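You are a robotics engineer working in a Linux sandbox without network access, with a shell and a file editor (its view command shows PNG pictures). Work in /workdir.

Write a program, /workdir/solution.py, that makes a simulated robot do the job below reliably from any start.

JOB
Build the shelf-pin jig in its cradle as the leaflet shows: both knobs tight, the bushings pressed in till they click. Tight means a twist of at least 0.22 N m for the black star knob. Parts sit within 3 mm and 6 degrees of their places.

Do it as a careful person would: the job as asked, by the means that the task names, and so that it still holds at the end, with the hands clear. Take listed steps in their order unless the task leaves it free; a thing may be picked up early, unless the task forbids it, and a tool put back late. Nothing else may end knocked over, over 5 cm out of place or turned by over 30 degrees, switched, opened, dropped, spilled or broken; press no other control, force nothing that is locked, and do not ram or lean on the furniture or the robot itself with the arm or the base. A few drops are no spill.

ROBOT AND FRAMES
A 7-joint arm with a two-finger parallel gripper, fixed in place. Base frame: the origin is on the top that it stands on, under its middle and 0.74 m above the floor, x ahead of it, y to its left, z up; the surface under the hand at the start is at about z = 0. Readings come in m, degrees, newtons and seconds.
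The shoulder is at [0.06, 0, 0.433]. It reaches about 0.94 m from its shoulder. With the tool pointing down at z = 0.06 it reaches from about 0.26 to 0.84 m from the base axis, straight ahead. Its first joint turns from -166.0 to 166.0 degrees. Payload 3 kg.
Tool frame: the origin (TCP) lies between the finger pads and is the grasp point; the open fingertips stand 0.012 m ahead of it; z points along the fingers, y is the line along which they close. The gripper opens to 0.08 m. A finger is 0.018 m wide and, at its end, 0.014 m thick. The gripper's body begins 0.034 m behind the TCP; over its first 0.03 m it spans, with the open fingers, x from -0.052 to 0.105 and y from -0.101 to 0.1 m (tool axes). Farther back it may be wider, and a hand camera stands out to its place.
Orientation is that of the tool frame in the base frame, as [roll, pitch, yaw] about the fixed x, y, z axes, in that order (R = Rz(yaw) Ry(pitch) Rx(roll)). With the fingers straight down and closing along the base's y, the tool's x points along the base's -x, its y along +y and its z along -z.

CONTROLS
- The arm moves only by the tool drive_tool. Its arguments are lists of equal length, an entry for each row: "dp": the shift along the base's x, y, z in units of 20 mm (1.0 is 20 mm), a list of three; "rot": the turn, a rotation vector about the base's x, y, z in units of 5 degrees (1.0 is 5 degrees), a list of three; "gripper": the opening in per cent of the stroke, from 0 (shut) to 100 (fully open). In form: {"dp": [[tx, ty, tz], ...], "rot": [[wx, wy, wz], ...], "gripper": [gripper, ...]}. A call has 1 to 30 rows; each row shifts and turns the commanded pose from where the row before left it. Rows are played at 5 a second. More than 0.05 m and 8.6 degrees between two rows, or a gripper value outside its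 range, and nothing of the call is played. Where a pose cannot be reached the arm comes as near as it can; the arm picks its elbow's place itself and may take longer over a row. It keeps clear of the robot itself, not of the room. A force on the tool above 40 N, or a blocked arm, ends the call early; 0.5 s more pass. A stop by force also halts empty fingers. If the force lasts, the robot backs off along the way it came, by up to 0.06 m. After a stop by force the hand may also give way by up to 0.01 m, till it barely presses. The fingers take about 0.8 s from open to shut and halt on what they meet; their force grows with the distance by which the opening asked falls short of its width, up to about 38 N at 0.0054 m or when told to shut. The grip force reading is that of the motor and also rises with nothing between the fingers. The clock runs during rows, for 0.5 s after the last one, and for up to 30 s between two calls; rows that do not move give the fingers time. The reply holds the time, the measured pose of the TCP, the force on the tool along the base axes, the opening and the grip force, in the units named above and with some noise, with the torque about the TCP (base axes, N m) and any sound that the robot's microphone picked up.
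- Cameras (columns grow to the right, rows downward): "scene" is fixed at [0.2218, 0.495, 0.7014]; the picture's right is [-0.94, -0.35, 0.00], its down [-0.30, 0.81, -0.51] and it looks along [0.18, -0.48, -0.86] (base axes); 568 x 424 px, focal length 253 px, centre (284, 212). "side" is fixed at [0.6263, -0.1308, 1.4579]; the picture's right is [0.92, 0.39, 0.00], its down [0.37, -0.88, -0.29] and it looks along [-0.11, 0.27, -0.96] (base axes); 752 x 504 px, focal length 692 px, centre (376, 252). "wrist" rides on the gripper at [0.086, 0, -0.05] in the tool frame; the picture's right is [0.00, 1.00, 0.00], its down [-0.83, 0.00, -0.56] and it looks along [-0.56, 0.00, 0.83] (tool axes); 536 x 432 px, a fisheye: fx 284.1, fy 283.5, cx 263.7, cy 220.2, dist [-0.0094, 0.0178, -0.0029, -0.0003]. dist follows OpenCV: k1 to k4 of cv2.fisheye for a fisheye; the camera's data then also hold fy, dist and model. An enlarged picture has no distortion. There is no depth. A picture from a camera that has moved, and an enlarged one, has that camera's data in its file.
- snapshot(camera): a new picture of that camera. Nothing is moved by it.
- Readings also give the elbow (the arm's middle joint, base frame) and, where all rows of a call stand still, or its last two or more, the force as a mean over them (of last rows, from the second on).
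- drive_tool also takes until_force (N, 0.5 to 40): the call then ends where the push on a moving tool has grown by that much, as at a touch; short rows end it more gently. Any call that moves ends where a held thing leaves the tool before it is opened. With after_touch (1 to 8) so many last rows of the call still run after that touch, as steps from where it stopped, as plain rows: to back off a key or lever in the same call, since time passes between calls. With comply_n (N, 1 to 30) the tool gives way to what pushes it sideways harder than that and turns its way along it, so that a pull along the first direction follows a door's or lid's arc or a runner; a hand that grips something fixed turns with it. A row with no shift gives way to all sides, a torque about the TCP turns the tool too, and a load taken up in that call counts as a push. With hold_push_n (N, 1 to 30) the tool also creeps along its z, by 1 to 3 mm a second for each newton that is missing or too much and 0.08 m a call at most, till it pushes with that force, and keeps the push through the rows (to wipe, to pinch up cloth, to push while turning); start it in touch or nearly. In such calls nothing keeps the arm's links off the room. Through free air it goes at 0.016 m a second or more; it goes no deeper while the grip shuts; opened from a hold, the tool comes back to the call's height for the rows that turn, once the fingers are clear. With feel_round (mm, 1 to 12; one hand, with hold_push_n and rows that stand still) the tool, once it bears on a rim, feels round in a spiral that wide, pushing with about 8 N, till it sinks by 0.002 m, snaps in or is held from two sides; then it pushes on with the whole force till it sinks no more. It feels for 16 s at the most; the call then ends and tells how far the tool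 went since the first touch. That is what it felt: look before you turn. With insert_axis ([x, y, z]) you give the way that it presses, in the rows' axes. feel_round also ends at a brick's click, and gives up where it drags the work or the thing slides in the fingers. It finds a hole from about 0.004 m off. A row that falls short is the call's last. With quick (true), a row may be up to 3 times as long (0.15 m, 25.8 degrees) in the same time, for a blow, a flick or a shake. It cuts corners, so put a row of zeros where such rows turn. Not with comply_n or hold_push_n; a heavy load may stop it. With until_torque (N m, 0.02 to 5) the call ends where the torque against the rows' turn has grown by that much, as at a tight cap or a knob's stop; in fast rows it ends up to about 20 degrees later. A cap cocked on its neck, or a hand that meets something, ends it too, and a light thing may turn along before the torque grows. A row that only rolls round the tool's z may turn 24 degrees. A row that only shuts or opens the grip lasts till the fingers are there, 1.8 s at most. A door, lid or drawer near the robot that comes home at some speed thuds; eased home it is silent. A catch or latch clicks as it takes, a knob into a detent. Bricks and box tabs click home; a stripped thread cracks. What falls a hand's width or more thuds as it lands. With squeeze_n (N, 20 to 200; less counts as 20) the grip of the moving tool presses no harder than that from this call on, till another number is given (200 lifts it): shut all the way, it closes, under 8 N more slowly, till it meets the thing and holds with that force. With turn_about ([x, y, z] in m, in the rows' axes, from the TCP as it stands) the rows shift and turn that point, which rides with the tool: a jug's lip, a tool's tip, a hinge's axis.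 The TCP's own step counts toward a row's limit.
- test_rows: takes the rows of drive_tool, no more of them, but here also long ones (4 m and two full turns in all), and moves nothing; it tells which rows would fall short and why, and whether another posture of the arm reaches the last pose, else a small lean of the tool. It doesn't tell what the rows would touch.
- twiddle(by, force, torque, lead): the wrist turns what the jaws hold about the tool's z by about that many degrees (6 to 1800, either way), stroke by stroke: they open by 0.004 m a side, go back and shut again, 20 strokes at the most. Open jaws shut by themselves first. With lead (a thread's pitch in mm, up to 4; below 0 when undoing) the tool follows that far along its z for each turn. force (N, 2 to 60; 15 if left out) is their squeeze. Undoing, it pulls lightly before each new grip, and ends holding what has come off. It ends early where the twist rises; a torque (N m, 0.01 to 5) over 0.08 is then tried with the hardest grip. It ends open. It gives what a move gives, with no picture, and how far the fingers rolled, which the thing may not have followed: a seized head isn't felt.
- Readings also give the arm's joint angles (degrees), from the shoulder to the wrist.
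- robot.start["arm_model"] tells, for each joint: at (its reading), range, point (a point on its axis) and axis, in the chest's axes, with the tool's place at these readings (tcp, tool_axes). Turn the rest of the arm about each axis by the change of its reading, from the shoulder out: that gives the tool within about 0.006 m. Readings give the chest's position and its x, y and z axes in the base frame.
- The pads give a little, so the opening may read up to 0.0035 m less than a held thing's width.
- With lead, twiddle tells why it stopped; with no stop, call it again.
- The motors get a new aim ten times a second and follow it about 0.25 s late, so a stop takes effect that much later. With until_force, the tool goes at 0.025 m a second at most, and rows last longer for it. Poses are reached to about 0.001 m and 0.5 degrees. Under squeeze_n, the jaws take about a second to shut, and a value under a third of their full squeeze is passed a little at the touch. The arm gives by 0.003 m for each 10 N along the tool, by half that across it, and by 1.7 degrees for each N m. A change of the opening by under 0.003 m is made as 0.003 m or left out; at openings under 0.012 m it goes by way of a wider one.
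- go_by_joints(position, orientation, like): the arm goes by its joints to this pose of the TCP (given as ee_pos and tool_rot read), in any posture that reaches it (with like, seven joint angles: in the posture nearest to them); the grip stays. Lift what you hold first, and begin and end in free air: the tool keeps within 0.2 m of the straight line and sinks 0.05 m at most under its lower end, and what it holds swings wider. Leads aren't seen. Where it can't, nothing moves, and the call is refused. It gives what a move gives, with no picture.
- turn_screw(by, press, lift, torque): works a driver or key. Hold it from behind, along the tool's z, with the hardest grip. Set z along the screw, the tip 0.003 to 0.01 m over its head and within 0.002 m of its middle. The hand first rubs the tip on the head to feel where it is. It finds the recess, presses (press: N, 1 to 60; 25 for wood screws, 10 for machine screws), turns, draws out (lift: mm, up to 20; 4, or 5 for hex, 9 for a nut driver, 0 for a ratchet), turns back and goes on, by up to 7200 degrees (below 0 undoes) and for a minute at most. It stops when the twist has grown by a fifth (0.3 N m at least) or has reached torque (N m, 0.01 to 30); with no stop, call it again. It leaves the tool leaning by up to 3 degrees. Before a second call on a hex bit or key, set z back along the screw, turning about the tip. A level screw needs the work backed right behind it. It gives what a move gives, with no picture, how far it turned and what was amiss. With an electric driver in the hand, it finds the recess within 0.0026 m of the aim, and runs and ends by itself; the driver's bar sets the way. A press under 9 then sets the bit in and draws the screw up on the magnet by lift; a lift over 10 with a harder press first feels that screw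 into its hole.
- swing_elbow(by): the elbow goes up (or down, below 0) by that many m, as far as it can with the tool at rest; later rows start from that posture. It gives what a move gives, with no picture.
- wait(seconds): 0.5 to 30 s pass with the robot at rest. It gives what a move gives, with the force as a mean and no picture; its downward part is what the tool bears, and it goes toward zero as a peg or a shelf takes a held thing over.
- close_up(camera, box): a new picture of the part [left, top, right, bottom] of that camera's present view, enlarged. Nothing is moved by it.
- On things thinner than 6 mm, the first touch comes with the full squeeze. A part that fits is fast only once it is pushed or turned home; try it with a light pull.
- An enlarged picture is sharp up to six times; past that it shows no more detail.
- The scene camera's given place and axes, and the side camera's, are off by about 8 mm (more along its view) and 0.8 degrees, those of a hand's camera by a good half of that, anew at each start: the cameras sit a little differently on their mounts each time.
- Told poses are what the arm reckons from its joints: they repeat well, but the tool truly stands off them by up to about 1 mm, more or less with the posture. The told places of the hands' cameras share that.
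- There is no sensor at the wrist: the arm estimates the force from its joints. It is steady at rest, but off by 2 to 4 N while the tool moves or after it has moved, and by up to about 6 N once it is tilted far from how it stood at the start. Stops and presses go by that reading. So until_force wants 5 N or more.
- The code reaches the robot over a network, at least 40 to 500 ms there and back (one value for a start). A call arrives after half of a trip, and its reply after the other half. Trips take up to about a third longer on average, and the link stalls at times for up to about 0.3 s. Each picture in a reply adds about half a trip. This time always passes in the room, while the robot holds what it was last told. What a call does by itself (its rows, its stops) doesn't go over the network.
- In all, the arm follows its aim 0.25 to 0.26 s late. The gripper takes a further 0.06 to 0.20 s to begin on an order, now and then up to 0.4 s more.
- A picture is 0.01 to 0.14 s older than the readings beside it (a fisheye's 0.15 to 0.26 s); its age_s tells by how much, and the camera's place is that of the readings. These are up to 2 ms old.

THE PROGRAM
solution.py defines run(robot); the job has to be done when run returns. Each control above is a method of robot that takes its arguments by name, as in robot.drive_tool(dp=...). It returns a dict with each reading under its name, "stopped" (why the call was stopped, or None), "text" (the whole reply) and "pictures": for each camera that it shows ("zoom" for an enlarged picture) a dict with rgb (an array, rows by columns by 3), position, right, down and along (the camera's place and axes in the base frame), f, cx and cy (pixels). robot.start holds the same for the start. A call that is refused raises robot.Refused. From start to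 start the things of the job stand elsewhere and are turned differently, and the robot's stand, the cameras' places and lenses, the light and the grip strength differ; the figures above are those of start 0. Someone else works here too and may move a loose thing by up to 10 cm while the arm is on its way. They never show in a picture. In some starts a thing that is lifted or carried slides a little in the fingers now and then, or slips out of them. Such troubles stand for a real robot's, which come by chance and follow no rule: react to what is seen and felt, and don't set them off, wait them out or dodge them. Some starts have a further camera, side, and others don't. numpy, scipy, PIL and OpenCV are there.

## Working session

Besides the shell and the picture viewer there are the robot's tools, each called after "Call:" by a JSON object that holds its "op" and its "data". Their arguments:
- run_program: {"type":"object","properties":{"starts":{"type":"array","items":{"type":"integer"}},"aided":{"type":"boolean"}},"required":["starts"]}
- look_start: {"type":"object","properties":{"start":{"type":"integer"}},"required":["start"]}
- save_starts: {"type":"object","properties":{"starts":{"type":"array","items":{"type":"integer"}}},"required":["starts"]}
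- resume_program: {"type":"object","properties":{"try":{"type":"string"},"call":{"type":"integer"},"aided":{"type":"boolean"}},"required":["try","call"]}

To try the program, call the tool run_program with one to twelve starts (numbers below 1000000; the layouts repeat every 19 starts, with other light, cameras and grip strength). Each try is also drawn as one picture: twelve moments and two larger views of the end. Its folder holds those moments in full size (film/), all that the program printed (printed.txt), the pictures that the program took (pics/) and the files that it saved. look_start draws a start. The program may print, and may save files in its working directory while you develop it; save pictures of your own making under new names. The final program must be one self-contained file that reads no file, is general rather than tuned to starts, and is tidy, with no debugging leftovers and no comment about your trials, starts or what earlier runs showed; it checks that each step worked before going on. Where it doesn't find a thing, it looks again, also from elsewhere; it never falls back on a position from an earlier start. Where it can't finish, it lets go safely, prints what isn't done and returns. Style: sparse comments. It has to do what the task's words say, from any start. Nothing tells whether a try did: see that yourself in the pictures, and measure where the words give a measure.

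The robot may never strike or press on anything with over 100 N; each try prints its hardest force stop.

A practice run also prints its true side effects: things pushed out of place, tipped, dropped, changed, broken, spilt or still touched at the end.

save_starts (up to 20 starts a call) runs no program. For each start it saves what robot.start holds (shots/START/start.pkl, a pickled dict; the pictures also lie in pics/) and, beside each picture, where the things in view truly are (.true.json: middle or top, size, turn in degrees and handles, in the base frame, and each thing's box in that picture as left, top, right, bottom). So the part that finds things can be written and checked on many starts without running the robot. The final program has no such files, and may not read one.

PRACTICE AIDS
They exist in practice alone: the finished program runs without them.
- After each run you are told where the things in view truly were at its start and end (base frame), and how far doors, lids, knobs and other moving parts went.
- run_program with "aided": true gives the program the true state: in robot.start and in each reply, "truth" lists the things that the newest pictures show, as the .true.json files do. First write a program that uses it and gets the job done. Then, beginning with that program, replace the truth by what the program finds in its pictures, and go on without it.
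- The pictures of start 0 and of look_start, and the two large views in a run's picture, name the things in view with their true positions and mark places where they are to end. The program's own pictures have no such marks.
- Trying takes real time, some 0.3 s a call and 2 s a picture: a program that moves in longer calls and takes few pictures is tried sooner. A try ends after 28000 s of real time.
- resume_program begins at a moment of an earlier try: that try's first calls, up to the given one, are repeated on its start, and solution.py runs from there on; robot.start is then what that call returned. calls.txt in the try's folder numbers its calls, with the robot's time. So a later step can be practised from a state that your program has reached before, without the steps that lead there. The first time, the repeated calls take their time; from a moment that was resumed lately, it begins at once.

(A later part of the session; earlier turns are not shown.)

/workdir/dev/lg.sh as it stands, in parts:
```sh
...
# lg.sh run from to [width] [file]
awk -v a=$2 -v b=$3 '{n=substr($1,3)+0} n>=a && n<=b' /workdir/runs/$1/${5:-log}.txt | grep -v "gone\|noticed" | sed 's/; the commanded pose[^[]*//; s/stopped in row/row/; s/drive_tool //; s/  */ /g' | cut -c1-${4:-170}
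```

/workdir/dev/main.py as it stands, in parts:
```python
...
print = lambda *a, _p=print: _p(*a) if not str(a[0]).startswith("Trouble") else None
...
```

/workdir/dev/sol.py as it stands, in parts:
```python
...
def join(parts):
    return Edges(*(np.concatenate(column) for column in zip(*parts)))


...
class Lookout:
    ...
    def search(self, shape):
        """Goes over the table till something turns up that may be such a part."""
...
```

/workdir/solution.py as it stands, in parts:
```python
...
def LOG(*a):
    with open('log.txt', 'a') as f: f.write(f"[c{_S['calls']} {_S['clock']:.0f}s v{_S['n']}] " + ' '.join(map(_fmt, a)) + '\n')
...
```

Call:
{"op": "run_program", "data": {"starts": [4032,4089,4184,4203,4222,4193,4200,4196]}}

```text
start 4032: the program ran to its end; ended at 1954 s after 1084 calls; force stops 2, the hardest at 51 N; side effects: none; picture: runs/041_start4032/film.png
truly, at the start (base frame, m): studded maple fence middle [0.44, 0.286, 0.027], turned -13.0 degrees; blue guide plate middle [0.84, 0.154, 0.018], turned 98.0 degrees; red index pin middle [0.302, 0.091, 0.018], turned -149.0 degrees; white nylon washer middle [0.697, 0.246, 0.029], turned 0.0 degrees; white nylon washer middle [0.696, 0.301, 0.029], turned 0.0 degrees; steel drill bushing middle [0.074, 0.249, 0.011], turned 149.0 degrees; steel drill bushing middle [0.437, 0.125, 0.011], turned -39.0 degrees; steel drill bushing middle [0.237, -0.05, 0.011], turned -99.0 degrees; steel drill bushing middle [0.151, 0.299, 0.011], turned 63.0 degrees; steel drill bushing middle [0.397, 0.36, 0.011], turned 163.0 degrees; black star knob middle [0.602, 0.109, 0.011], turned 15.0 degrees; black star knob middle [0.612, 0.161, 0.013], turned -52.0 degrees
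truly, at the end (base frame, m): studded maple fence middle [0.429, 0.201, 0.039], turned 0.0 degrees; blue guide plate middle [0.43, 0.183, 0.044], turned 0.0 degrees; red index pin middle [0.51, 0.165, 0.055], turned 117.0 degrees; white nylon washer middle [0.312, 0.201, 0.053], turned 119.0 degrees; white nylon washer middle [0.547, 0.2, 0.053], turned -16.0 degrees; steel drill bushing middle [0.478, 0.166, 0.049], turned -166.0 degrees; steel drill bushing middle [0.382, 0.166, 0.049], turned 26.0 degrees; steel drill bushing middle [0.446, 0.166, 0.049], turned 82.0 degrees; steel drill bushing middle [0.414, 0.166, 0.049], turned -22.0 degrees; steel drill bushing middle [0.35, 0.166, 0.049], turned -51.0 degrees; black star knob middle [0.548, 0.201, 0.067], turned 64.0 degrees; black star knob middle [0.312, 0.201, 0.067], turned -53.0 degrees; knob holder middle [0.697, 0.201, 0.017], turned 0.0 degrees; jig leaflet middle [0.429, 0.499, 0.133], turned -4.0 degrees; plate rest middle [0.84, 0.154, 0.006], turned 8.0 degrees
The jig is built.

start 4089: the program ran to its end; ended at 1792 s after 1193 calls; force stops 1, the hardest at 40 N; side effects: none; picture: runs/041_start4089/film.png
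truly, at the start (base frame, m): studded maple fence middle [0.44, 0.286, 0.027], turned -13.0 degrees; blue guide plate middle [0.84, 0.154, 0.018], turned 98.0 degrees; red index pin middle [0.302, 0.091, 0.018], turned -149.0 degrees; white nylon washer middle [0.697, 0.246, 0.029], turned 0.0 degrees; white nylon washer middle [0.696, 0.301, 0.029], turned 0.0 degrees; steel drill bushing middle [0.074, 0.249, 0.011], turned 149.0 degrees; steel drill bushing middle [0.437, 0.125, 0.011], turned -39.0 degrees; steel drill bushing middle [0.237, -0.05, 0.011], turned -99.0 degrees; steel drill bushing middle [0.151, 0.299, 0.011], turned 63.0 degrees; steel drill bushing middle [0.397, 0.36, 0.011], turned 163.0 degrees; black star knob middle [0.602, 0.109, 0.011], turned 15.0 degrees; black star knob middle [0.612, 0.161, 0.013], turned -52.0 degrees; jig leaflet middle [0.429, 0.499, 0.133], turned -4.0 degrees; bushing holder middle [0.159, 0.186, 0.009], turned -1.0 degrees
truly, at the end (base frame, m): studded maple fence middle [0.429, 0.202, 0.039], turned -1.0 degrees; blue guide plate middle [0.429, 0.184, 0.044], turned 0.0 degrees; red index pin middle [0.51, 0.167, 0.055], turned 133.0 degrees; white nylon washer middle [0.547, 0.2, 0.053], turned 48.0 degrees; white nylon washer middle [0.311, 0.203, 0.053], turned 90.0 degrees; steel drill bushing middle [0.477, 0.167, 0.049], turned 28.0 degrees; steel drill bushing middle [0.349, 0.168, 0.049], turned -43.0 degrees; steel drill bushing middle [0.381, 0.167, 0.049], turned -62.0 degrees; steel drill bushing middle [0.413, 0.167, 0.049], turned -22.0 degrees; steel drill bushing middle [0.445, 0.167, 0.049], turned -131.0 degrees; black star knob middle [0.547, 0.202, 0.067], turned 61.0 degrees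; black star knob middle [0.311, 0.204, 0.067], turned 95.0 degrees; knob holder middle [0.697, 0.201, 0.017], turned 0.0 degrees; jig leaflet middle [0.429, 0.499, 0.133], turned -4.0 degrees; plate rest middle [0.84, 0.154, 0.006], turned 8.0 degrees
The jig is built.

start 4184: the program ran to its end; ended at 1373 s after 876 calls; force stops 2, the hardest at 40 N; side effects: none; picture: runs/041_start4184/film.png
truly, at the start (base frame, m): studded maple fence middle [0.44, 0.286, 0.027], turned -13.0 degrees; blue guide plate middle [0.84, 0.154, 0.018], turned 98.0 degrees; red index pin middle [0.302, 0.091, 0.018], turned -149.0 degrees; white nylon washer middle [0.697, 0.246, 0.029], turned 0.0 degrees; white nylon washer middle [0.696, 0.301, 0.029], turned 0.0 degrees; steel drill bushing middle [0.074, 0.249, 0.011], turned 149.0 degrees; steel drill bushing middle [0.437, 0.125, 0.011], turned -39.0 degrees; steel drill bushing middle [0.237, -0.05, 0.011], turned -99.0 degrees; steel drill bushing middle [0.151, 0.299, 0.011], turned 63.0 degrees; steel drill bushing middle [0.397, 0.36, 0.011], turned 163.0 degrees; black star knob middle [0.602, 0.109, 0.011], turned 15.0 degrees; black star knob middle [0.612, 0.161, 0.013], turned -52.0 degrees; jig leaflet middle [0.429, 0.499, 0.133], turned -4.0 degrees; bushing holder middle [0.159, 0.186, 0.009], turned -1.0 degrees
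truly, at the end (base frame, m): studded maple fence middle [0.429, 0.201, 0.039], turned 0.0 degrees; blue guide plate middle [0.43, 0.183, 0.044], turned 0.0 degrees; red index pin middle [0.51, 0.166, 0.055], turned -169.0 degrees; white nylon washer middle [0.312, 0.202, 0.053], turned -20.0 degrees; white nylon washer middle [0.547, 0.201, 0.053], turned -28.0 degrees; steel drill bushing middle [0.478, 0.166, 0.049], turned -40.0 degrees; steel drill bushing middle [0.382, 0.167, 0.049], turned 19.0 degrees; steel drill bushing middle [0.446, 0.166, 0.049], turned 88.0 degrees; steel drill bushing middle [0.35, 0.167, 0.049], turned -84.0 degrees; steel drill bushing middle [0.414, 0.166, 0.049], turned 116.0 degrees; black star knob middle [0.546, 0.2, 0.067], turned -137.0 degrees; black star knob middle [0.311, 0.203, 0.067], turned 100.0 degrees; knob holder middle [0.697, 0.201, 0.017], turned 0.0 degrees; jig leaflet middle [0.429, 0.499, 0.133], turned -4.0 degrees; plate rest middle [0.84, 0.154, 0.006], turned 8.0 degrees
The jig is built.

start 4203: the program ran to its end; ended at 1518 s after 917 calls; force stops 1, the hardest at 46 N; side effects: none; picture: runs/041_start4203/film.png
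truly, at the start (base frame, m): studded maple fence middle [0.44, 0.286, 0.027], turned -13.0 degrees; blue guide plate middle [0.84, 0.154, 0.018], turned 98.0 degrees; red index pin middle [0.302, 0.091, 0.018], turned -149.0 degrees; white nylon washer middle [0.697, 0.246, 0.029], turned 0.0 degrees; white nylon washer middle [0.696, 0.301, 0.029], turned 0.0 degrees; steel drill bushing middle [0.074, 0.249, 0.011], turned 149.0 degrees; steel drill bushing middle [0.437, 0.125, 0.011], turned -39.0 degrees; steel drill bushing middle [0.237, -0.05, 0.011], turned -99.0 degrees; steel drill bushing middle [0.151, 0.299, 0.011], turned 63.0 degrees; steel drill bushing middle [0.397, 0.36, 0.011], turned 163.0 degrees; black star knob middle [0.602, 0.109, 0.011], turned 15.0 degrees; black star knob middle [0.612, 0.161, 0.013], turned -52.0 degrees; knob holder middle [0.697, 0.201, 0.017], turned 0.0 degrees
truly, at the end (base frame, m): studded maple fence middle [0.429, 0.201, 0.039], turned 0.0 degrees; blue guide plate middle [0.429, 0.183, 0.044], turned 0.0 degrees; red index pin middle [0.509, 0.166, 0.055], turned 116.0 degrees; white nylon washer middle [0.547, 0.2, 0.053], turned -18.0 degrees; white nylon washer middle [0.311, 0.202, 0.053], turned -92.0 degrees; steel drill bushing middle [0.477, 0.166, 0.049], turned 52.0 degrees; steel drill bushing middle [0.349, 0.167, 0.049], turned -35.0 degrees; steel drill bushing middle [0.445, 0.166, 0.049], turned 81.0 degrees; steel drill bushing middle [0.413, 0.167, 0.049], turned -57.0 degrees; steel drill bushing middle [0.381, 0.167, 0.049], turned -155.0 degrees; black star knob middle [0.547, 0.201, 0.067], turned 130.0 degrees; black star knob middle [0.312, 0.201, 0.067], turned -60.0 degrees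; knob holder middle [0.697, 0.201, 0.017], turned 0.0 degrees; jig leaflet middle [0.429, 0.499, 0.133], turned -4.0 degrees; plate rest middle [0.84, 0.154, 0.006], turned 8.0 degrees
The jig is built.

start 4222: the program ran to its end; ended at 1478 s after 910 calls; force stops 1, the hardest at 65 N; side effects: none; picture: runs/041_start4222/film.png
truly, at the start (base frame, m): studded maple fence middle [0.44, 0.286, 0.027], turned -13.0 degrees; blue guide plate middle [0.84, 0.154, 0.018], turned 98.0 degrees; red index pin middle [0.302, 0.091, 0.018], turned -149.0 degrees; white nylon washer middle [0.697, 0.246, 0.029], turned 0.0 degrees; white nylon washer middle [0.696, 0.301, 0.029], turned 0.0 degrees; steel drill bushing middle [0.074, 0.249, 0.011], turned 149.0 degrees; steel drill bushing middle [0.437, 0.125, 0.011], turned -39.0 degrees; steel drill bushing middle [0.237, -0.05, 0.011], turned -99.0 degrees; steel drill bushing middle [0.151, 0.299, 0.011], turned 63.0 degrees; steel drill bushing middle [0.397, 0.36, 0.011], turned 163.0 degrees; black star knob middle [0.602, 0.109, 0.011], turned 15.0 degrees; black star knob middle [0.612, 0.161, 0.013], turned -52.0 degrees; bushing holder middle [0.159, 0.186, 0.009], turned -1.0 degrees; jig leaflet middle [0.429, 0.499, 0.133], turned -4.0 degrees
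truly, at the end (base frame, m): studded maple fence middle [0.429, 0.201, 0.039], turned -1.0 degrees; blue guide plate middle [0.429, 0.182, 0.044], turned -1.0 degrees; red index pin middle [0.509, 0.164, 0.055], turned 121.0 degrees; white nylon washer middle [0.312, 0.201, 0.053], turned -19.0 degrees; white nylon washer middle [0.547, 0.199, 0.053], turned -16.0 degrees; steel drill bushing middle [0.477, 0.165, 0.049], turned 47.0 degrees; steel drill bushing middle [0.349, 0.167, 0.049], turned -30.0 degrees; steel drill bushing middle [0.413, 0.166, 0.049], turned 85.0 degrees; steel drill bushing middle [0.381, 0.166, 0.049], turned -52.0 degrees; steel drill bushing middle [0.445, 0.165, 0.049], turned 126.0 degrees; black star knob middle [0.311, 0.201, 0.067], turned -133.0 degrees; black star knob middle [0.548, 0.199, 0.067], turned -64.0 degrees; knob holder middle [0.697, 0.201, 0.017], turned 0.0 degrees; jig leaflet middle [0.429, 0.499, 0.133], turned -4.0 degrees; plate rest middle [0.84, 0.154, 0.006], turned 8.0 degrees
The jig is built.

start 4193: the program ran to its end; ended at 1339 s after 847 calls; force stops 3, the hardest at 48 N; side effects: none; picture: runs/041_start4193/film.png
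truly, at the start (base frame, m): studded maple fence middle [0.451, 0.112, 0.027], turned 143.0 degrees; blue guide plate middle [0.627, -0.288, 0.018], turned 17.0 degrees; red index pin middle [0.247, 0.153, 0.018], turned 59.0 degrees; white nylon washer middle [0.513, -0.136, 0.029], turned -40.0 degrees; white nylon washer middle [0.549, -0.094, 0.029], turned -40.0 degrees; steel drill bushing middle [0.242, -0.108, 0.011], turned 60.0 degrees; steel drill bushing middle [0.255, 0.347, 0.011], turned 50.0 degrees; steel drill bushing middle [0.292, 0.199, 0.011], turned 97.0 degrees; steel drill bushing middle [0.177, 0.049, 0.011], turned -130.0 degrees; steel drill bushing middle [0.33, 0.167, 0.009], turned 168.0 degrees; black star knob middle [0.36, -0.076, 0.011], turned -165.0 degrees; black star knob middle [0.269, 0.022, 0.011], turned -153.0 degrees; jig leaflet middle [0.552, 0.31, 0.133], turned -42.0 degrees; bushing holder middle [0.175, 0.217, 0.009], turned -43.0 degrees
truly, at the end (base frame, m): studded maple fence middle [0.385, 0.047, 0.039], turned 137.0 degrees; blue guide plate middle [0.373, 0.034, 0.044], turned -43.0 degrees; red index pin middle [0.421, -0.032, 0.055], turned 50.0 degrees; white nylon washer middle [0.299, 0.127, 0.053], turned -10.0 degrees; white nylon washer middle [0.472, -0.033, 0.053], turned -33.0 degrees; steel drill bushing middle [0.397, -0.011, 0.049], turned -175.0 degrees; steel drill bushing middle [0.326, 0.055, 0.049], turned 165.0 degrees; steel drill bushing middle [0.35, 0.033, 0.049], turned -7.0 degrees; steel drill bushing middle [0.303, 0.076, 0.049], turned 157.0 degrees; steel drill bushing middle [0.373, 0.011, 0.049], turned 22.0 degrees; black star knob middle [0.298, 0.128, 0.067],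 turned 102.0 degrees; black star knob middle [0.471, -0.033, 0.067], turned 169.0 degrees; knob holder middle [0.484, -0.171, 0.017], turned -40.0 degrees; jig leaflet middle [0.552, 0.31, 0.133], turned -42.0 degrees; plate rest middle [0.627, -0.288, 0.006], turned -73.0 degrees
The jig is built.

start 4200: the program ran to its end; ended at 1494 s after 837 calls; force stops 0; side effects: none; picture: runs/041_start4200/film.png
truly, at the start (base frame, m): studded maple fence middle [0.349, 0.392, 0.027], turned 175.0 degrees; blue guide plate middle [0.87, 0.198, 0.012], turned -21.0 degrees; red index pin middle [0.21, 0.334, 0.018], turned -90.0 degrees; white nylon washer middle [0.626, 0.236, 0.029], turned -23.0 degrees; white nylon washer middle [0.648, 0.287, 0.029], turned -23.0 degrees; steel drill bushing middle [-0.004, 0.258, 0.009], turned 56.0 degrees; steel drill bushing middle [0.226, 0.298, 0.011], turned -169.0 degrees; steel drill bushing middle [0.185, 0.113, 0.011], turned -130.0 degrees; steel drill bushing middle [0.378, 0.119, 0.011], turned -44.0 degrees; steel drill bushing middle [0.266, 0.308, 0.009], turned 64.0 degrees; black star knob middle [0.322, 0.077, 0.011], turned 17.0 degrees; black star knob middle [0.458, 0.127, 0.011], turned -176.0 degrees; knob holder middle [0.609, 0.194, 0.017], turned -23.0 degrees
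truly, at the end (base frame, m): studded maple fence middle [0.387, 0.251, 0.039], turned 177.0 degrees; blue guide plate middle [0.387, 0.233, 0.044], turned -2.0 degrees; red index pin middle [0.466, 0.212, 0.055], turned -68.0 degrees; white nylon washer middle [0.269, 0.256, 0.053], turned -69.0 degrees; white nylon washer middle [0.505, 0.245, 0.053], turned -25.0 degrees; steel drill bushing middle [0.434, 0.214, 0.049], turned 39.0 degrees; steel drill bushing middle [0.338, 0.218, 0.049], turned 122.0 degrees; steel drill bushing middle [0.306, 0.219, 0.049], turned -152.0 degrees; steel drill bushing middle [0.37, 0.217, 0.049], turned -92.0 degrees; steel drill bushing middle [0.402, 0.215, 0.049], turned -134.0 degrees; black star knob middle [0.268, 0.256, 0.067], turned -171.0 degrees; black star knob middle [0.504, 0.246, 0.067], turned 132.0 degrees; knob holder middle [0.609, 0.194, 0.017], turned -23.0 degrees; jig leaflet middle [0.514, 0.551, 0.133], turned -11.0 degrees; plate rest middle [0.784, 0.202, 0.006], turned -7.0 degrees
The jig is built.

start 4196: the program ran to its end; ended at 1426 s after 856 calls; force stops 0; side effects: none; picture: runs/041_start4196/film.png
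truly, at the start (base frame, m): studded maple fence middle [0.535, 0.015, 0.027], turned -136.0 degrees; blue guide plate middle [0.167, -0.21, 0.014], turned -140.0 degrees; red index pin middle [0.622, 0.014, 0.018], turned 122.0 degrees; white nylon washer middle [0.364, -0.097, 0.029], turned -133.0 degrees; white nylon washer middle [0.405, -0.134, 0.029], turned -133.0 degrees; steel drill bushing middle [0.641, 0.173, 0.011], turned 107.0 degrees; steel drill bushing middle [0.365, 0.251, 0.011], turned 169.0 degrees; steel drill bushing middle [0.807, 0.271, 0.017], turned -86.0 degrees; steel drill bushing middle [0.464, 0.326, 0.011], turned -13.0 degrees; steel drill bushing middle [0.505, 0.198, 0.011], turned -73.0 degrees; black star knob middle [0.435, -0.258, 0.011], turned -93.0 degrees; black star knob middle [0.318, 0.145, 0.011], turned 145.0 degrees; knob holder middle [0.331, -0.067, 0.017], turned -133.0 degrees; jig leaflet middle [0.754, -0.075, 0.133], turned -125.0 degrees; plate rest middle [0.241, -0.197, 0.006], turned -134.0 degrees
truly, at the end (base frame, m): studded maple fence middle [0.495, 0.073, 0.039], turned -134.0 degrees; blue guide plate middle [0.482, 0.085, 0.044], turned -133.0 degrees; red index pin middle [0.415, 0.039, 0.055], turned 159.0 degrees; white nylon washer middle [0.575, 0.159, 0.053], turned -153.0 degrees; white nylon washer middle [0.394, 0.028, 0.053], turned -26.0 degrees; steel drill bushing middle [0.525, 0.155, 0.049], turned 117.0 degrees; steel drill bushing middle [0.459, 0.085, 0.049], turned 77.0 degrees; steel drill bushing middle [0.437, 0.062, 0.049], turned 176.0 degrees; steel drill bushing middle [0.481, 0.108, 0.049], turned -71.0 degrees; steel drill bushing middle [0.503, 0.132,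 0.049], turned -18.0 degrees; black star knob middle [0.415, -0.013, 0.067], turned -12.0 degrees; black star knob middle [0.575, 0.16, 0.067], turned 120.0 degrees; knob holder middle [0.331, -0.067, 0.017], turned -133.0 degrees; jig leaflet middle [0.754, -0.075, 0.133], turned -125.0 degrees; plate rest middle [0.241, -0.197, 0.006], turned -134.0 degrees
The jig is built.
```

```bash
cd /workdir; for d in runs/041*; do echo == $d; grep -h "passed its limit\|\] drag\|TROUBLE" $d/log.txt | sed 's/stopped in//; s/the force on the tool passed its//; s/(the readings[^[]*//; s/  */ /g' | cut -c1-150; done
```

```text
== runs/041_start4032
[c576 1101s v140] TROUBLE the bushing slipped out of the fingers
[c697 1280s v168] drive_tool {'until_force': 33} [348.4 167.3 72.4] F [1. 1.3 0.4] w 1.2 row 12: limit at 51 N [heard: snap]
[c785 1411s v188] drive_tool {'until_force': 33} [411.6 165.9 72.7] F [ 3.4 1.8 -0.4] w 0.9 row 14: limit at 40 N [heard: snap]
[c854 1545s v202] drag bushing [ 73.91 249.02 10.18] yaw -46.05 tilt 0.4 [ 0. 35. 0.] [ 73.91 248.01 36.2 ] yaw -90.00 tilt 147.0@-90 [ 85.3 24.4 1.8 
[c875 1593s v206] drag bushing [ 73.62 260.18 7.09] yaw 0.43 tilt 69.1@91 [ 0. 35. 0.] [ 73.88 259.2 34.96] yaw -75.00 tilt 147.0@-75 [ 92.1 24.9 -0.5
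[c911 1675s v212] TROUBLE the bushing slipped out of the fingers
== runs/041_start4089
[c65 100s v21] TROUBLE the fence slipped out of the fingers
[c80 123s v25] drag fence [441.1 292.43 -0.41] yaw 169.39 tilt 155.5@80 [30.31 17.5 0. ] [441.1 292.43 28.01] yaw 30.00 tilt 180.0 [ 35.5 31.4 1.5 137
[c155 228s v44] drag fence [519.23 -75.18 11.51] yaw -179.70 tilt 134.3@-90 [ -0. -35. 0.] [519.23 -75.18 40.46] yaw -120.00 tilt 180.0 [-10.6 28. 0.9
[c289 394s v78] TROUBLE the washer slipped out of the fingers
[c793 1227s v191] drive_tool {'until_force': 33} [380.4 166.3 72.6] F [-1. 1.2 2.2] w 0 row 12: limit at 40 N [heard: snap]
[c857 1304s v206] TROUBLE the fingers missed the bushing
[c990 1484s v238] drag bushing [ 73.68 248.79 10.66] yaw 148.96 tilt 0.2 [ 0. 35. 0.] [ 73.68 247.78 36.66] yaw -90.00 tilt 147.0@-90 [ 93. 24.2 -4.4 
[c1011 1525s v242] drag bushing [ 73.36 261.92 7.89] yaw 1.68 tilt 69.0@92 [ 0. 35. 0.] [ 73.1 260.94 35.78] yaw -105.00 tilt 147.0@-105 [ 85.8 25. -1
[c1028 1564s v246] drag bushing [ 73.09 260.25 8.64] yaw 1.08 tilt 68.7@92 [ 0. 35. 0.] [ 73.09 257.17 36.27] yaw 90.00 tilt 155.0@-90 [ 83.2 20.8 3.3
[c1055 1616s v251] TROUBLE the bushing slipped out of the fingers
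== runs/041_start4184
[c565 927s v137] drive_tool {'until_force': 33} [347.1 166.2 72.6] F [-0.9 -1. -0.1] w 0 row 13: limit at 40 N [heard: snap]
[c608 978s v147] drive_tool {'until_force': 33} [382.7 166.2 72.3] F [-0.8 -0.3 0. ] w 0.3 row 12: limit at 40 N [heard: snap]
[c720 1137s v171] drag bushing [ 73.83 249.08 10.65] yaw -11.52 tilt 0.1 [ 0. 35. 0.] [ 73.83 248.07 36.63] yaw -90.00 tilt 147.0@-90 [ 81. 24.3 5.4 1
[c742 1182s v175] drag bushing [ 73.21 263.75 9.02] yaw 1.13 tilt 90.1@91 [ 0. 35. 0.] [ 73.47 262.77 33.99] yaw -75.00 tilt 147.0@-75 [ 91.8 25.4 -0.
== runs/041_start4193
[c343 489s v88] drive_tool {'until_torque': 0.6} [297.9 127.5 85.4] F [ 0.8 -0.9 -3.5] w 33.1 row 26: limit at 48 N 
[c671 1113s v157] drive_tool {'until_force': 33} [349.5 33.1 73. ] F [-1.1 -1.6 1.5] w 0.2 row 12: limit at 45 N [heard: snap]
[c797 1281s v184] drive_tool {'until_force': 33} [396.9 -11. 72.7] F [-1.3 1. -0.8] w 0 row 13: limit at 40 N [heard: snap]
== runs/041_start4196
[c734 1243s v184] TROUBLE the index pin does not sit right
== runs/041_start4200
[c712 1296s v172] drag bushing [ -4.26 258.73 8.44] yaw 84.03 tilt 69.2@159 [ 0. 35. 0.] [ -4. 257.75 36.19] yaw -75.00 tilt 147.0@-75 [ 97.7 25.5 5.3
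== runs/041_start4203
[c681 1134s v164] drive_tool {'until_force': 33} [411.3 166.8 72.2] F [0.2 0.5 2.1] w 0.3 row 15: limit at 46 N [heard: snap]
[c761 1272s v182] drag bushing [ 74.03 249.05 10.98] yaw -179.56 tilt 0.4 [ 0. 35. 0.] [ 74.03 248.03 37.01] yaw -90.00 tilt 147.0@-90 [ 90.5 24.3 -2.
[c783 1318s v186] drag bushing [ 74.63 259.32 7.67] yaw 1.30 tilt 68.9@91 [ 0. 35. 0.] [ 74.37 258.35 35.56] yaw -105.00 tilt 147.0@-105 [ 80.7 25. 2.
== runs/041_start4222
[c593 991s v144] drive_tool {'until_force': 33} [348.1 166.3 72.2] F [-3.1 -0.7 0.7] w 2.1 row 13: limit at 65 N [heard: snap]
[c753 1229s v178] drag bushing [ 73.73 248.8 10.39] yaw -46.39 tilt 0.5 [ 0. 35. 0.] [ 73.73 247.79 36.43] yaw -90.00 tilt 147.0@-90 [ 85.8 24.3 1.5 1
[c775 1276s v182] drag bushing [ 74.11 260.04 7.76] yaw 1.10 tilt 69.1@92 [ 0. 35. 0.] [ 73.85 259.07 35.63] yaw -105.00 tilt 147.0@-105 [ 84.7 25. -0
```

```bash
cd /workdir; cat > dev/press.py <<'E'
import re,glob,numpy as np,collections
R=[]
for f in sorted(glob.glob('/workdir/runs/0[234]*/moves.txt')):
    for l in open(f):
        if "'until_force': 33" not in l: continue
        m=re.match(r"\[c(\d+) (\d+)s\] (\w+) +(\{[^}]*\})? *\[([^\]]*)\] F \[([^\]]*)\] w (\S+)(.*)",l)
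        p=np.array(m[5].split(),float); rest=m[8]
        r=re.search(r"row (\d+)",rest); lim=re.search(r"limit at (\d+) N",rest)
        q=eval(rest.split(' q ')[1]); rad=np.hypot(p[0]-60,p[1]); run=f.split('/')[3]
        n=22 if run<'041' else min(29,np.ceil(22/min(1,rad/450)**2))
        if r: R.append((run,rad,int(r[1])*22/n-7,int(lim[1]) if lim else 0,q))
by=collections.defaultdict(list)
for x in R: by[x[0]].append(x)
for k,v in by.items():
    if min(x[1] for x in v)<345 and k>'033': print(k,' | '.join(f"r{x[1]:.0f} d{x[2]:.1f} q6 {x[4][5]:.0f} {x[3] or '-'}" for x in v))
E
python3 dev/press.py
```

```text
034_start42 r332 d4.0 q6 -9 49 | r361 d12.0 q6 -6 - | r389 d5.0 q6 -2 40 | r419 d13.0 q6 2 - | r449 d13.0 q6 6 -
034_start43 r358 d11.0 q6 -6 - | r328 d11.0 q6 -9 - | r298 d3.0 q6 -22 40 | r270 d12.0 q6 2 - | r241 d4.0 q6 8 -
034_start45 r360 d3.0 q6 -5 40 | r333 d3.0 q6 -8 45 | r306 d2.0 q6 -17 42 | r282 d10.0 q6 -2 - | r257 d11.0 q6 2 -
034_start47 r381 d11.0 q6 -3 - | r354 d11.0 q6 -6 - | r327 d4.0 q6 -9 40 | r302 d11.0 q6 -14 - | r278 d10.0 q6 -1 -
034_start49 r410 d11.0 q6 1 - | r381 d11.0 q6 -2 - | r353 d11.0 q6 -6 - | r324 d10.0 q6 -10 - | r297 d10.0 q6 -6 -
035_start51 r254 d10.0 q6 10 - | r272 d11.0 q6 5 - | r291 d4.0 q6 10 40 | r313 d4.0 q6 -13 52 | r336 d12.0 q6 -8 -
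035_start53 r420 d12.0 q6 3 - | r393 d12.0 q6 -1 - | r366 d12.0 q6 -4 - | r341 d4.0 q6 -8 40 | r320 d3.0 q6 -11 40
035_start56 r403 d11.0 q6 0 - | r374 d10.0 q6 -1 - | r349 d11.0 q6 -7 - | r322 d3.0 q6 -11 44 | r297 d3.0 q6 -15 47
035_start58 r328 d11.0 q6 -10 - | r352 d11.0 q6 -6 - | r377 d12.0 q6 -3 - | r403 d11.0 q6 0 - | r429 d12.0 q6 3 -
035_start66 r381 d12.0 q6 -2 - | r354 d12.0 q6 -6 - | r326 d3.0 q6 -9 46 | r302 d11.0 q6 -16 - | r276 d11.0 q6 -3 -
036_start2000 r356 d3.0 q6 -6 40 | r326 d12.0 q6 -10 - | r296 d11.0 q6 -5 - | r267 d11.0 q6 15 - | r239 d10.0 q6 12 -
036_start2002 r361 d11.0 q6 -5 - | r335 d3.0 q6 -8 47 | r309 d11.0 q6 -14 - | r282 d10.0 q6 6 - | r259 d11.0 q6 3 -
036_start2006 r410 d12.0 q6 1 - | r381 d11.0 q6 -2 - | r353 d12.0 q6 -6 - | r325 d11.0 q6 -10 - | r297 d3.0 q6 -14 40
036_start2008 r253 d11.0 q6 3 - | r272 d11.0 q6 3 - | r291 d10.0 q6 -3 - | r312 d2.0 q6 -13 40 | r338 d3.0 q6 -8 42
036_start2013 r402 d12.0 q6 0 - | r375 d10.0 q6 -3 - | r348 d12.0 q6 -6 - | r321 d2.0 q6 -10 40 | r296 d10.0 q6 -3 -
036_start2018 r334 d12.0 q6 -8 - | r362 d12.0 q6 -5 - | r390 d12.0 q6 -1 - | r419 d12.0 q6 2 - | r449 d12.0 q6 6 -
038_start3006 r335 d11.0 q6 -9 - | r363 d11.0 q6 -5 - | r391 d12.0 q6 -2 - | r420 d12.0 q6 2 - | r450 d12.0 q6 6 -
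038_start3025 r332 d11.0 q6 -9 - | r359 d3.0 q6 -5 40 | r389 d11.0 q6 -2 - | r419 d12.0 q6 3 - | r449 d13.0 q6 5 -
038_start3044 r332 d3.0 q6 -8 41 | r360 d11.0 q6 -5 - | r389 d13.0 q6 -2 - | r418 d13.0 q6 2 - | r447 d13.0 q6 6 -
038_start3063 r333 d12.0 q6 -8 - | r361 d3.0 q6 -6 42 | r389 d11.0 q6 -2 - | r418 d11.0 q6 2 - | r449 d14.0 q6 6 -
039_start4013 r333 d3.0 q6 -8 50 | r361 d12.0 q6 -5 - | r390 d12.0 q6 -1 - | r418 d12.0 q6 2 - | r449 d13.0 q6 6 -
039_start4032 r333 d12.0 q6 -9 - | r361 d4.0 q6 -5 43 | r389 d11.0 q6 -2 - | r419 d4.0 q6 2 40 | r448 d13.0 q6 6 -
039_start4051 r332 d3.0 q6 -9 41 | r360 d12.0 q6 -5 - | r390 d12.0 q6 -1 - | r419 d12.0 q6 2 - | r447 d12.0 q6 5 -
039_start4070 r333 d12.0 q6 -9 - | r360 d11.0 q6 -5 - | r389 d11.0 q6 -2 - | r419 d11.0 q6 2 - | r448 d11.0 q6 6 -
039_start4089 r333 d3.0 q6 -8 41 | r362 d11.0 q6 -5 - | r391 d4.0 q6 -1 48 | r421 d12.0 q6 2 -
040_start3006 r334 d11.0 q6 -8 - | r361 d4.0 q6 -5 40 | r390 d12.0 q6 -1 - | r420 d11.0 q6 2 - | r449 d12.0 q6 6 -
040_start3994 r332 d12.0 q6 -8 - | r360 d12.0 q6 -5 - | r389 d4.0 q6 -2 40 | r418 d13.0 q6 2 - | r448 d14.0 q6 6 -
040_start4032 r333 d3.0 q6 -8 46 | r361 d12.0 q6 -5 - | r389 d3.0 q6 -1 40 | r420 d12.0 q6 2 - | r449 d13.0 q6 6 -
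040_start4089 r334 d3.0 q6 -9 40 | r362 d11.0 q6 -5 - | r392 d12.0 q6 -1 - | r420 d12.0 q6 2 - | r450 d12.0 q6 6 -
040_start4108 r334 d12.0 q6 -8 - | r362 d12.0 q6 -6 - | r390 d11.0 q6 -2 - | r420 d12.0 q6 2 - | r450 d12.0 q6 6 -
040_start4127 r334 d4.0 q6 -8 58 | r361 d13.0 q6 -5 - | r391 d13.0 q6 -2 - | r419 d13.0 q6 2 - | r449 d13.0 q6 6 -
040_start4146 r334 d11.0 q6 -8 - | r361 d3.0 q6 -5 40 | r391 d11.0 q6 -2 - | r420 d12.0 q6 3 - | r450 d13.0 q6 6 -
040_start4165 r333 d3.0 q6 -8 49 | r363 d12.0 q6 -5 - | r391 d11.0 q6 -1 - | r421 d12.0 q6 3 - | r450 d11.0 q6 6 -
041_start4032 r333 d2.1 q6 -8 51 | r361 d9.7 q6 -5 - | r389 d3.6 q6 -1 40 | r420 d9.9 q6 2 - | r450 d12.0 q6 6 -
041_start4089 r333 d10.4 q6 -8 - | r361 d2.1 q6 -5 40 | r389 d10.4 q6 -2 - | r419 d12.5 q6 2 - | r450 d12.1 q6 6 -
041_start4184 r332 d2.9 q6 -9 40 | r363 d2.1 q6 -4 40 | r391 d10.4 q6 -1 - | r420 d12.5 q6 2 - | r449 d12.1 q6 6 -
041_start4193 r255 d12.0 q6 10 - | r272 d12.7 q6 -2 - | r291 d2.1 q6 -16 45 | r314 d9.7 q6 -12 - | r337 d2.9 q6 -8 40
041_start4200 r329 d11.2 q6 -9 - | r354 d11.2 q6 -6 - | r377 d12.7 q6 -3 - | r403 d11.1 q6 0 - | r432 d12.2 q6 4 -
041_start4203 r333 d10.4 q6 -8 - | r361 d12.7 q6 -5 - | r389 d4.4 q6 -2 46 | r418 d13.3 q6 2 - | r448 d12.1 q6 6 -
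041_start4222 r333 d2.9 q6 -9 65 | r361 d10.4 q6 -5 - | r391 d10.4 q6 -1 - | r419 d13.3 q6 2 - | r448 d11.2 q6 5 -
```

```bash
cd /workdir; cp -r src src_041; python3 final.py; cp solution.py solution_042_final.py; grep -c "LOG\|open(\|truth" solution.py; grep -n "#" solution.py | grep -v "# ----" | cut -c1-170; python3 -c "print([(s,s%19) for s in (4997,4998,4999,5000,5001,5002,5003,5004,5005,5006,5007,5008)])"
```

```text
UNUSED run
LOCAL edges {'camera'}
LOCAL hides {'camera'}
LOCAL matches {'score'}
2245 lines
0
240:# Colour directions in which the inside of an edge exceeds its outside.
651:        elif camera[2] < 80 * MM:  # In the hand's shade it may be darker than what is behind it.
964:PEG_SHOULDER = 8  # How far over its holder a washer may sit (mm).
1149:        if "until_force" in options:  # The nearer its base, the stiffer the arm, and the harder a touch.
1927:    if shape is PIN:  # On its red ring it has few edges, but it is red from the hole to its top.
2044:        touchable = self.scene.all(PLATE) if arm.load.shape is PIN else ()  # Let go early, the pin may bounce out.
[(4997, 0), (4998, 1), (4999, 2), (5000, 3), (5001, 4), (5002, 5), (5003, 6), (5004, 7), (5005, 8), (5006, 9), (5007, 10), (5008, 11)]
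```

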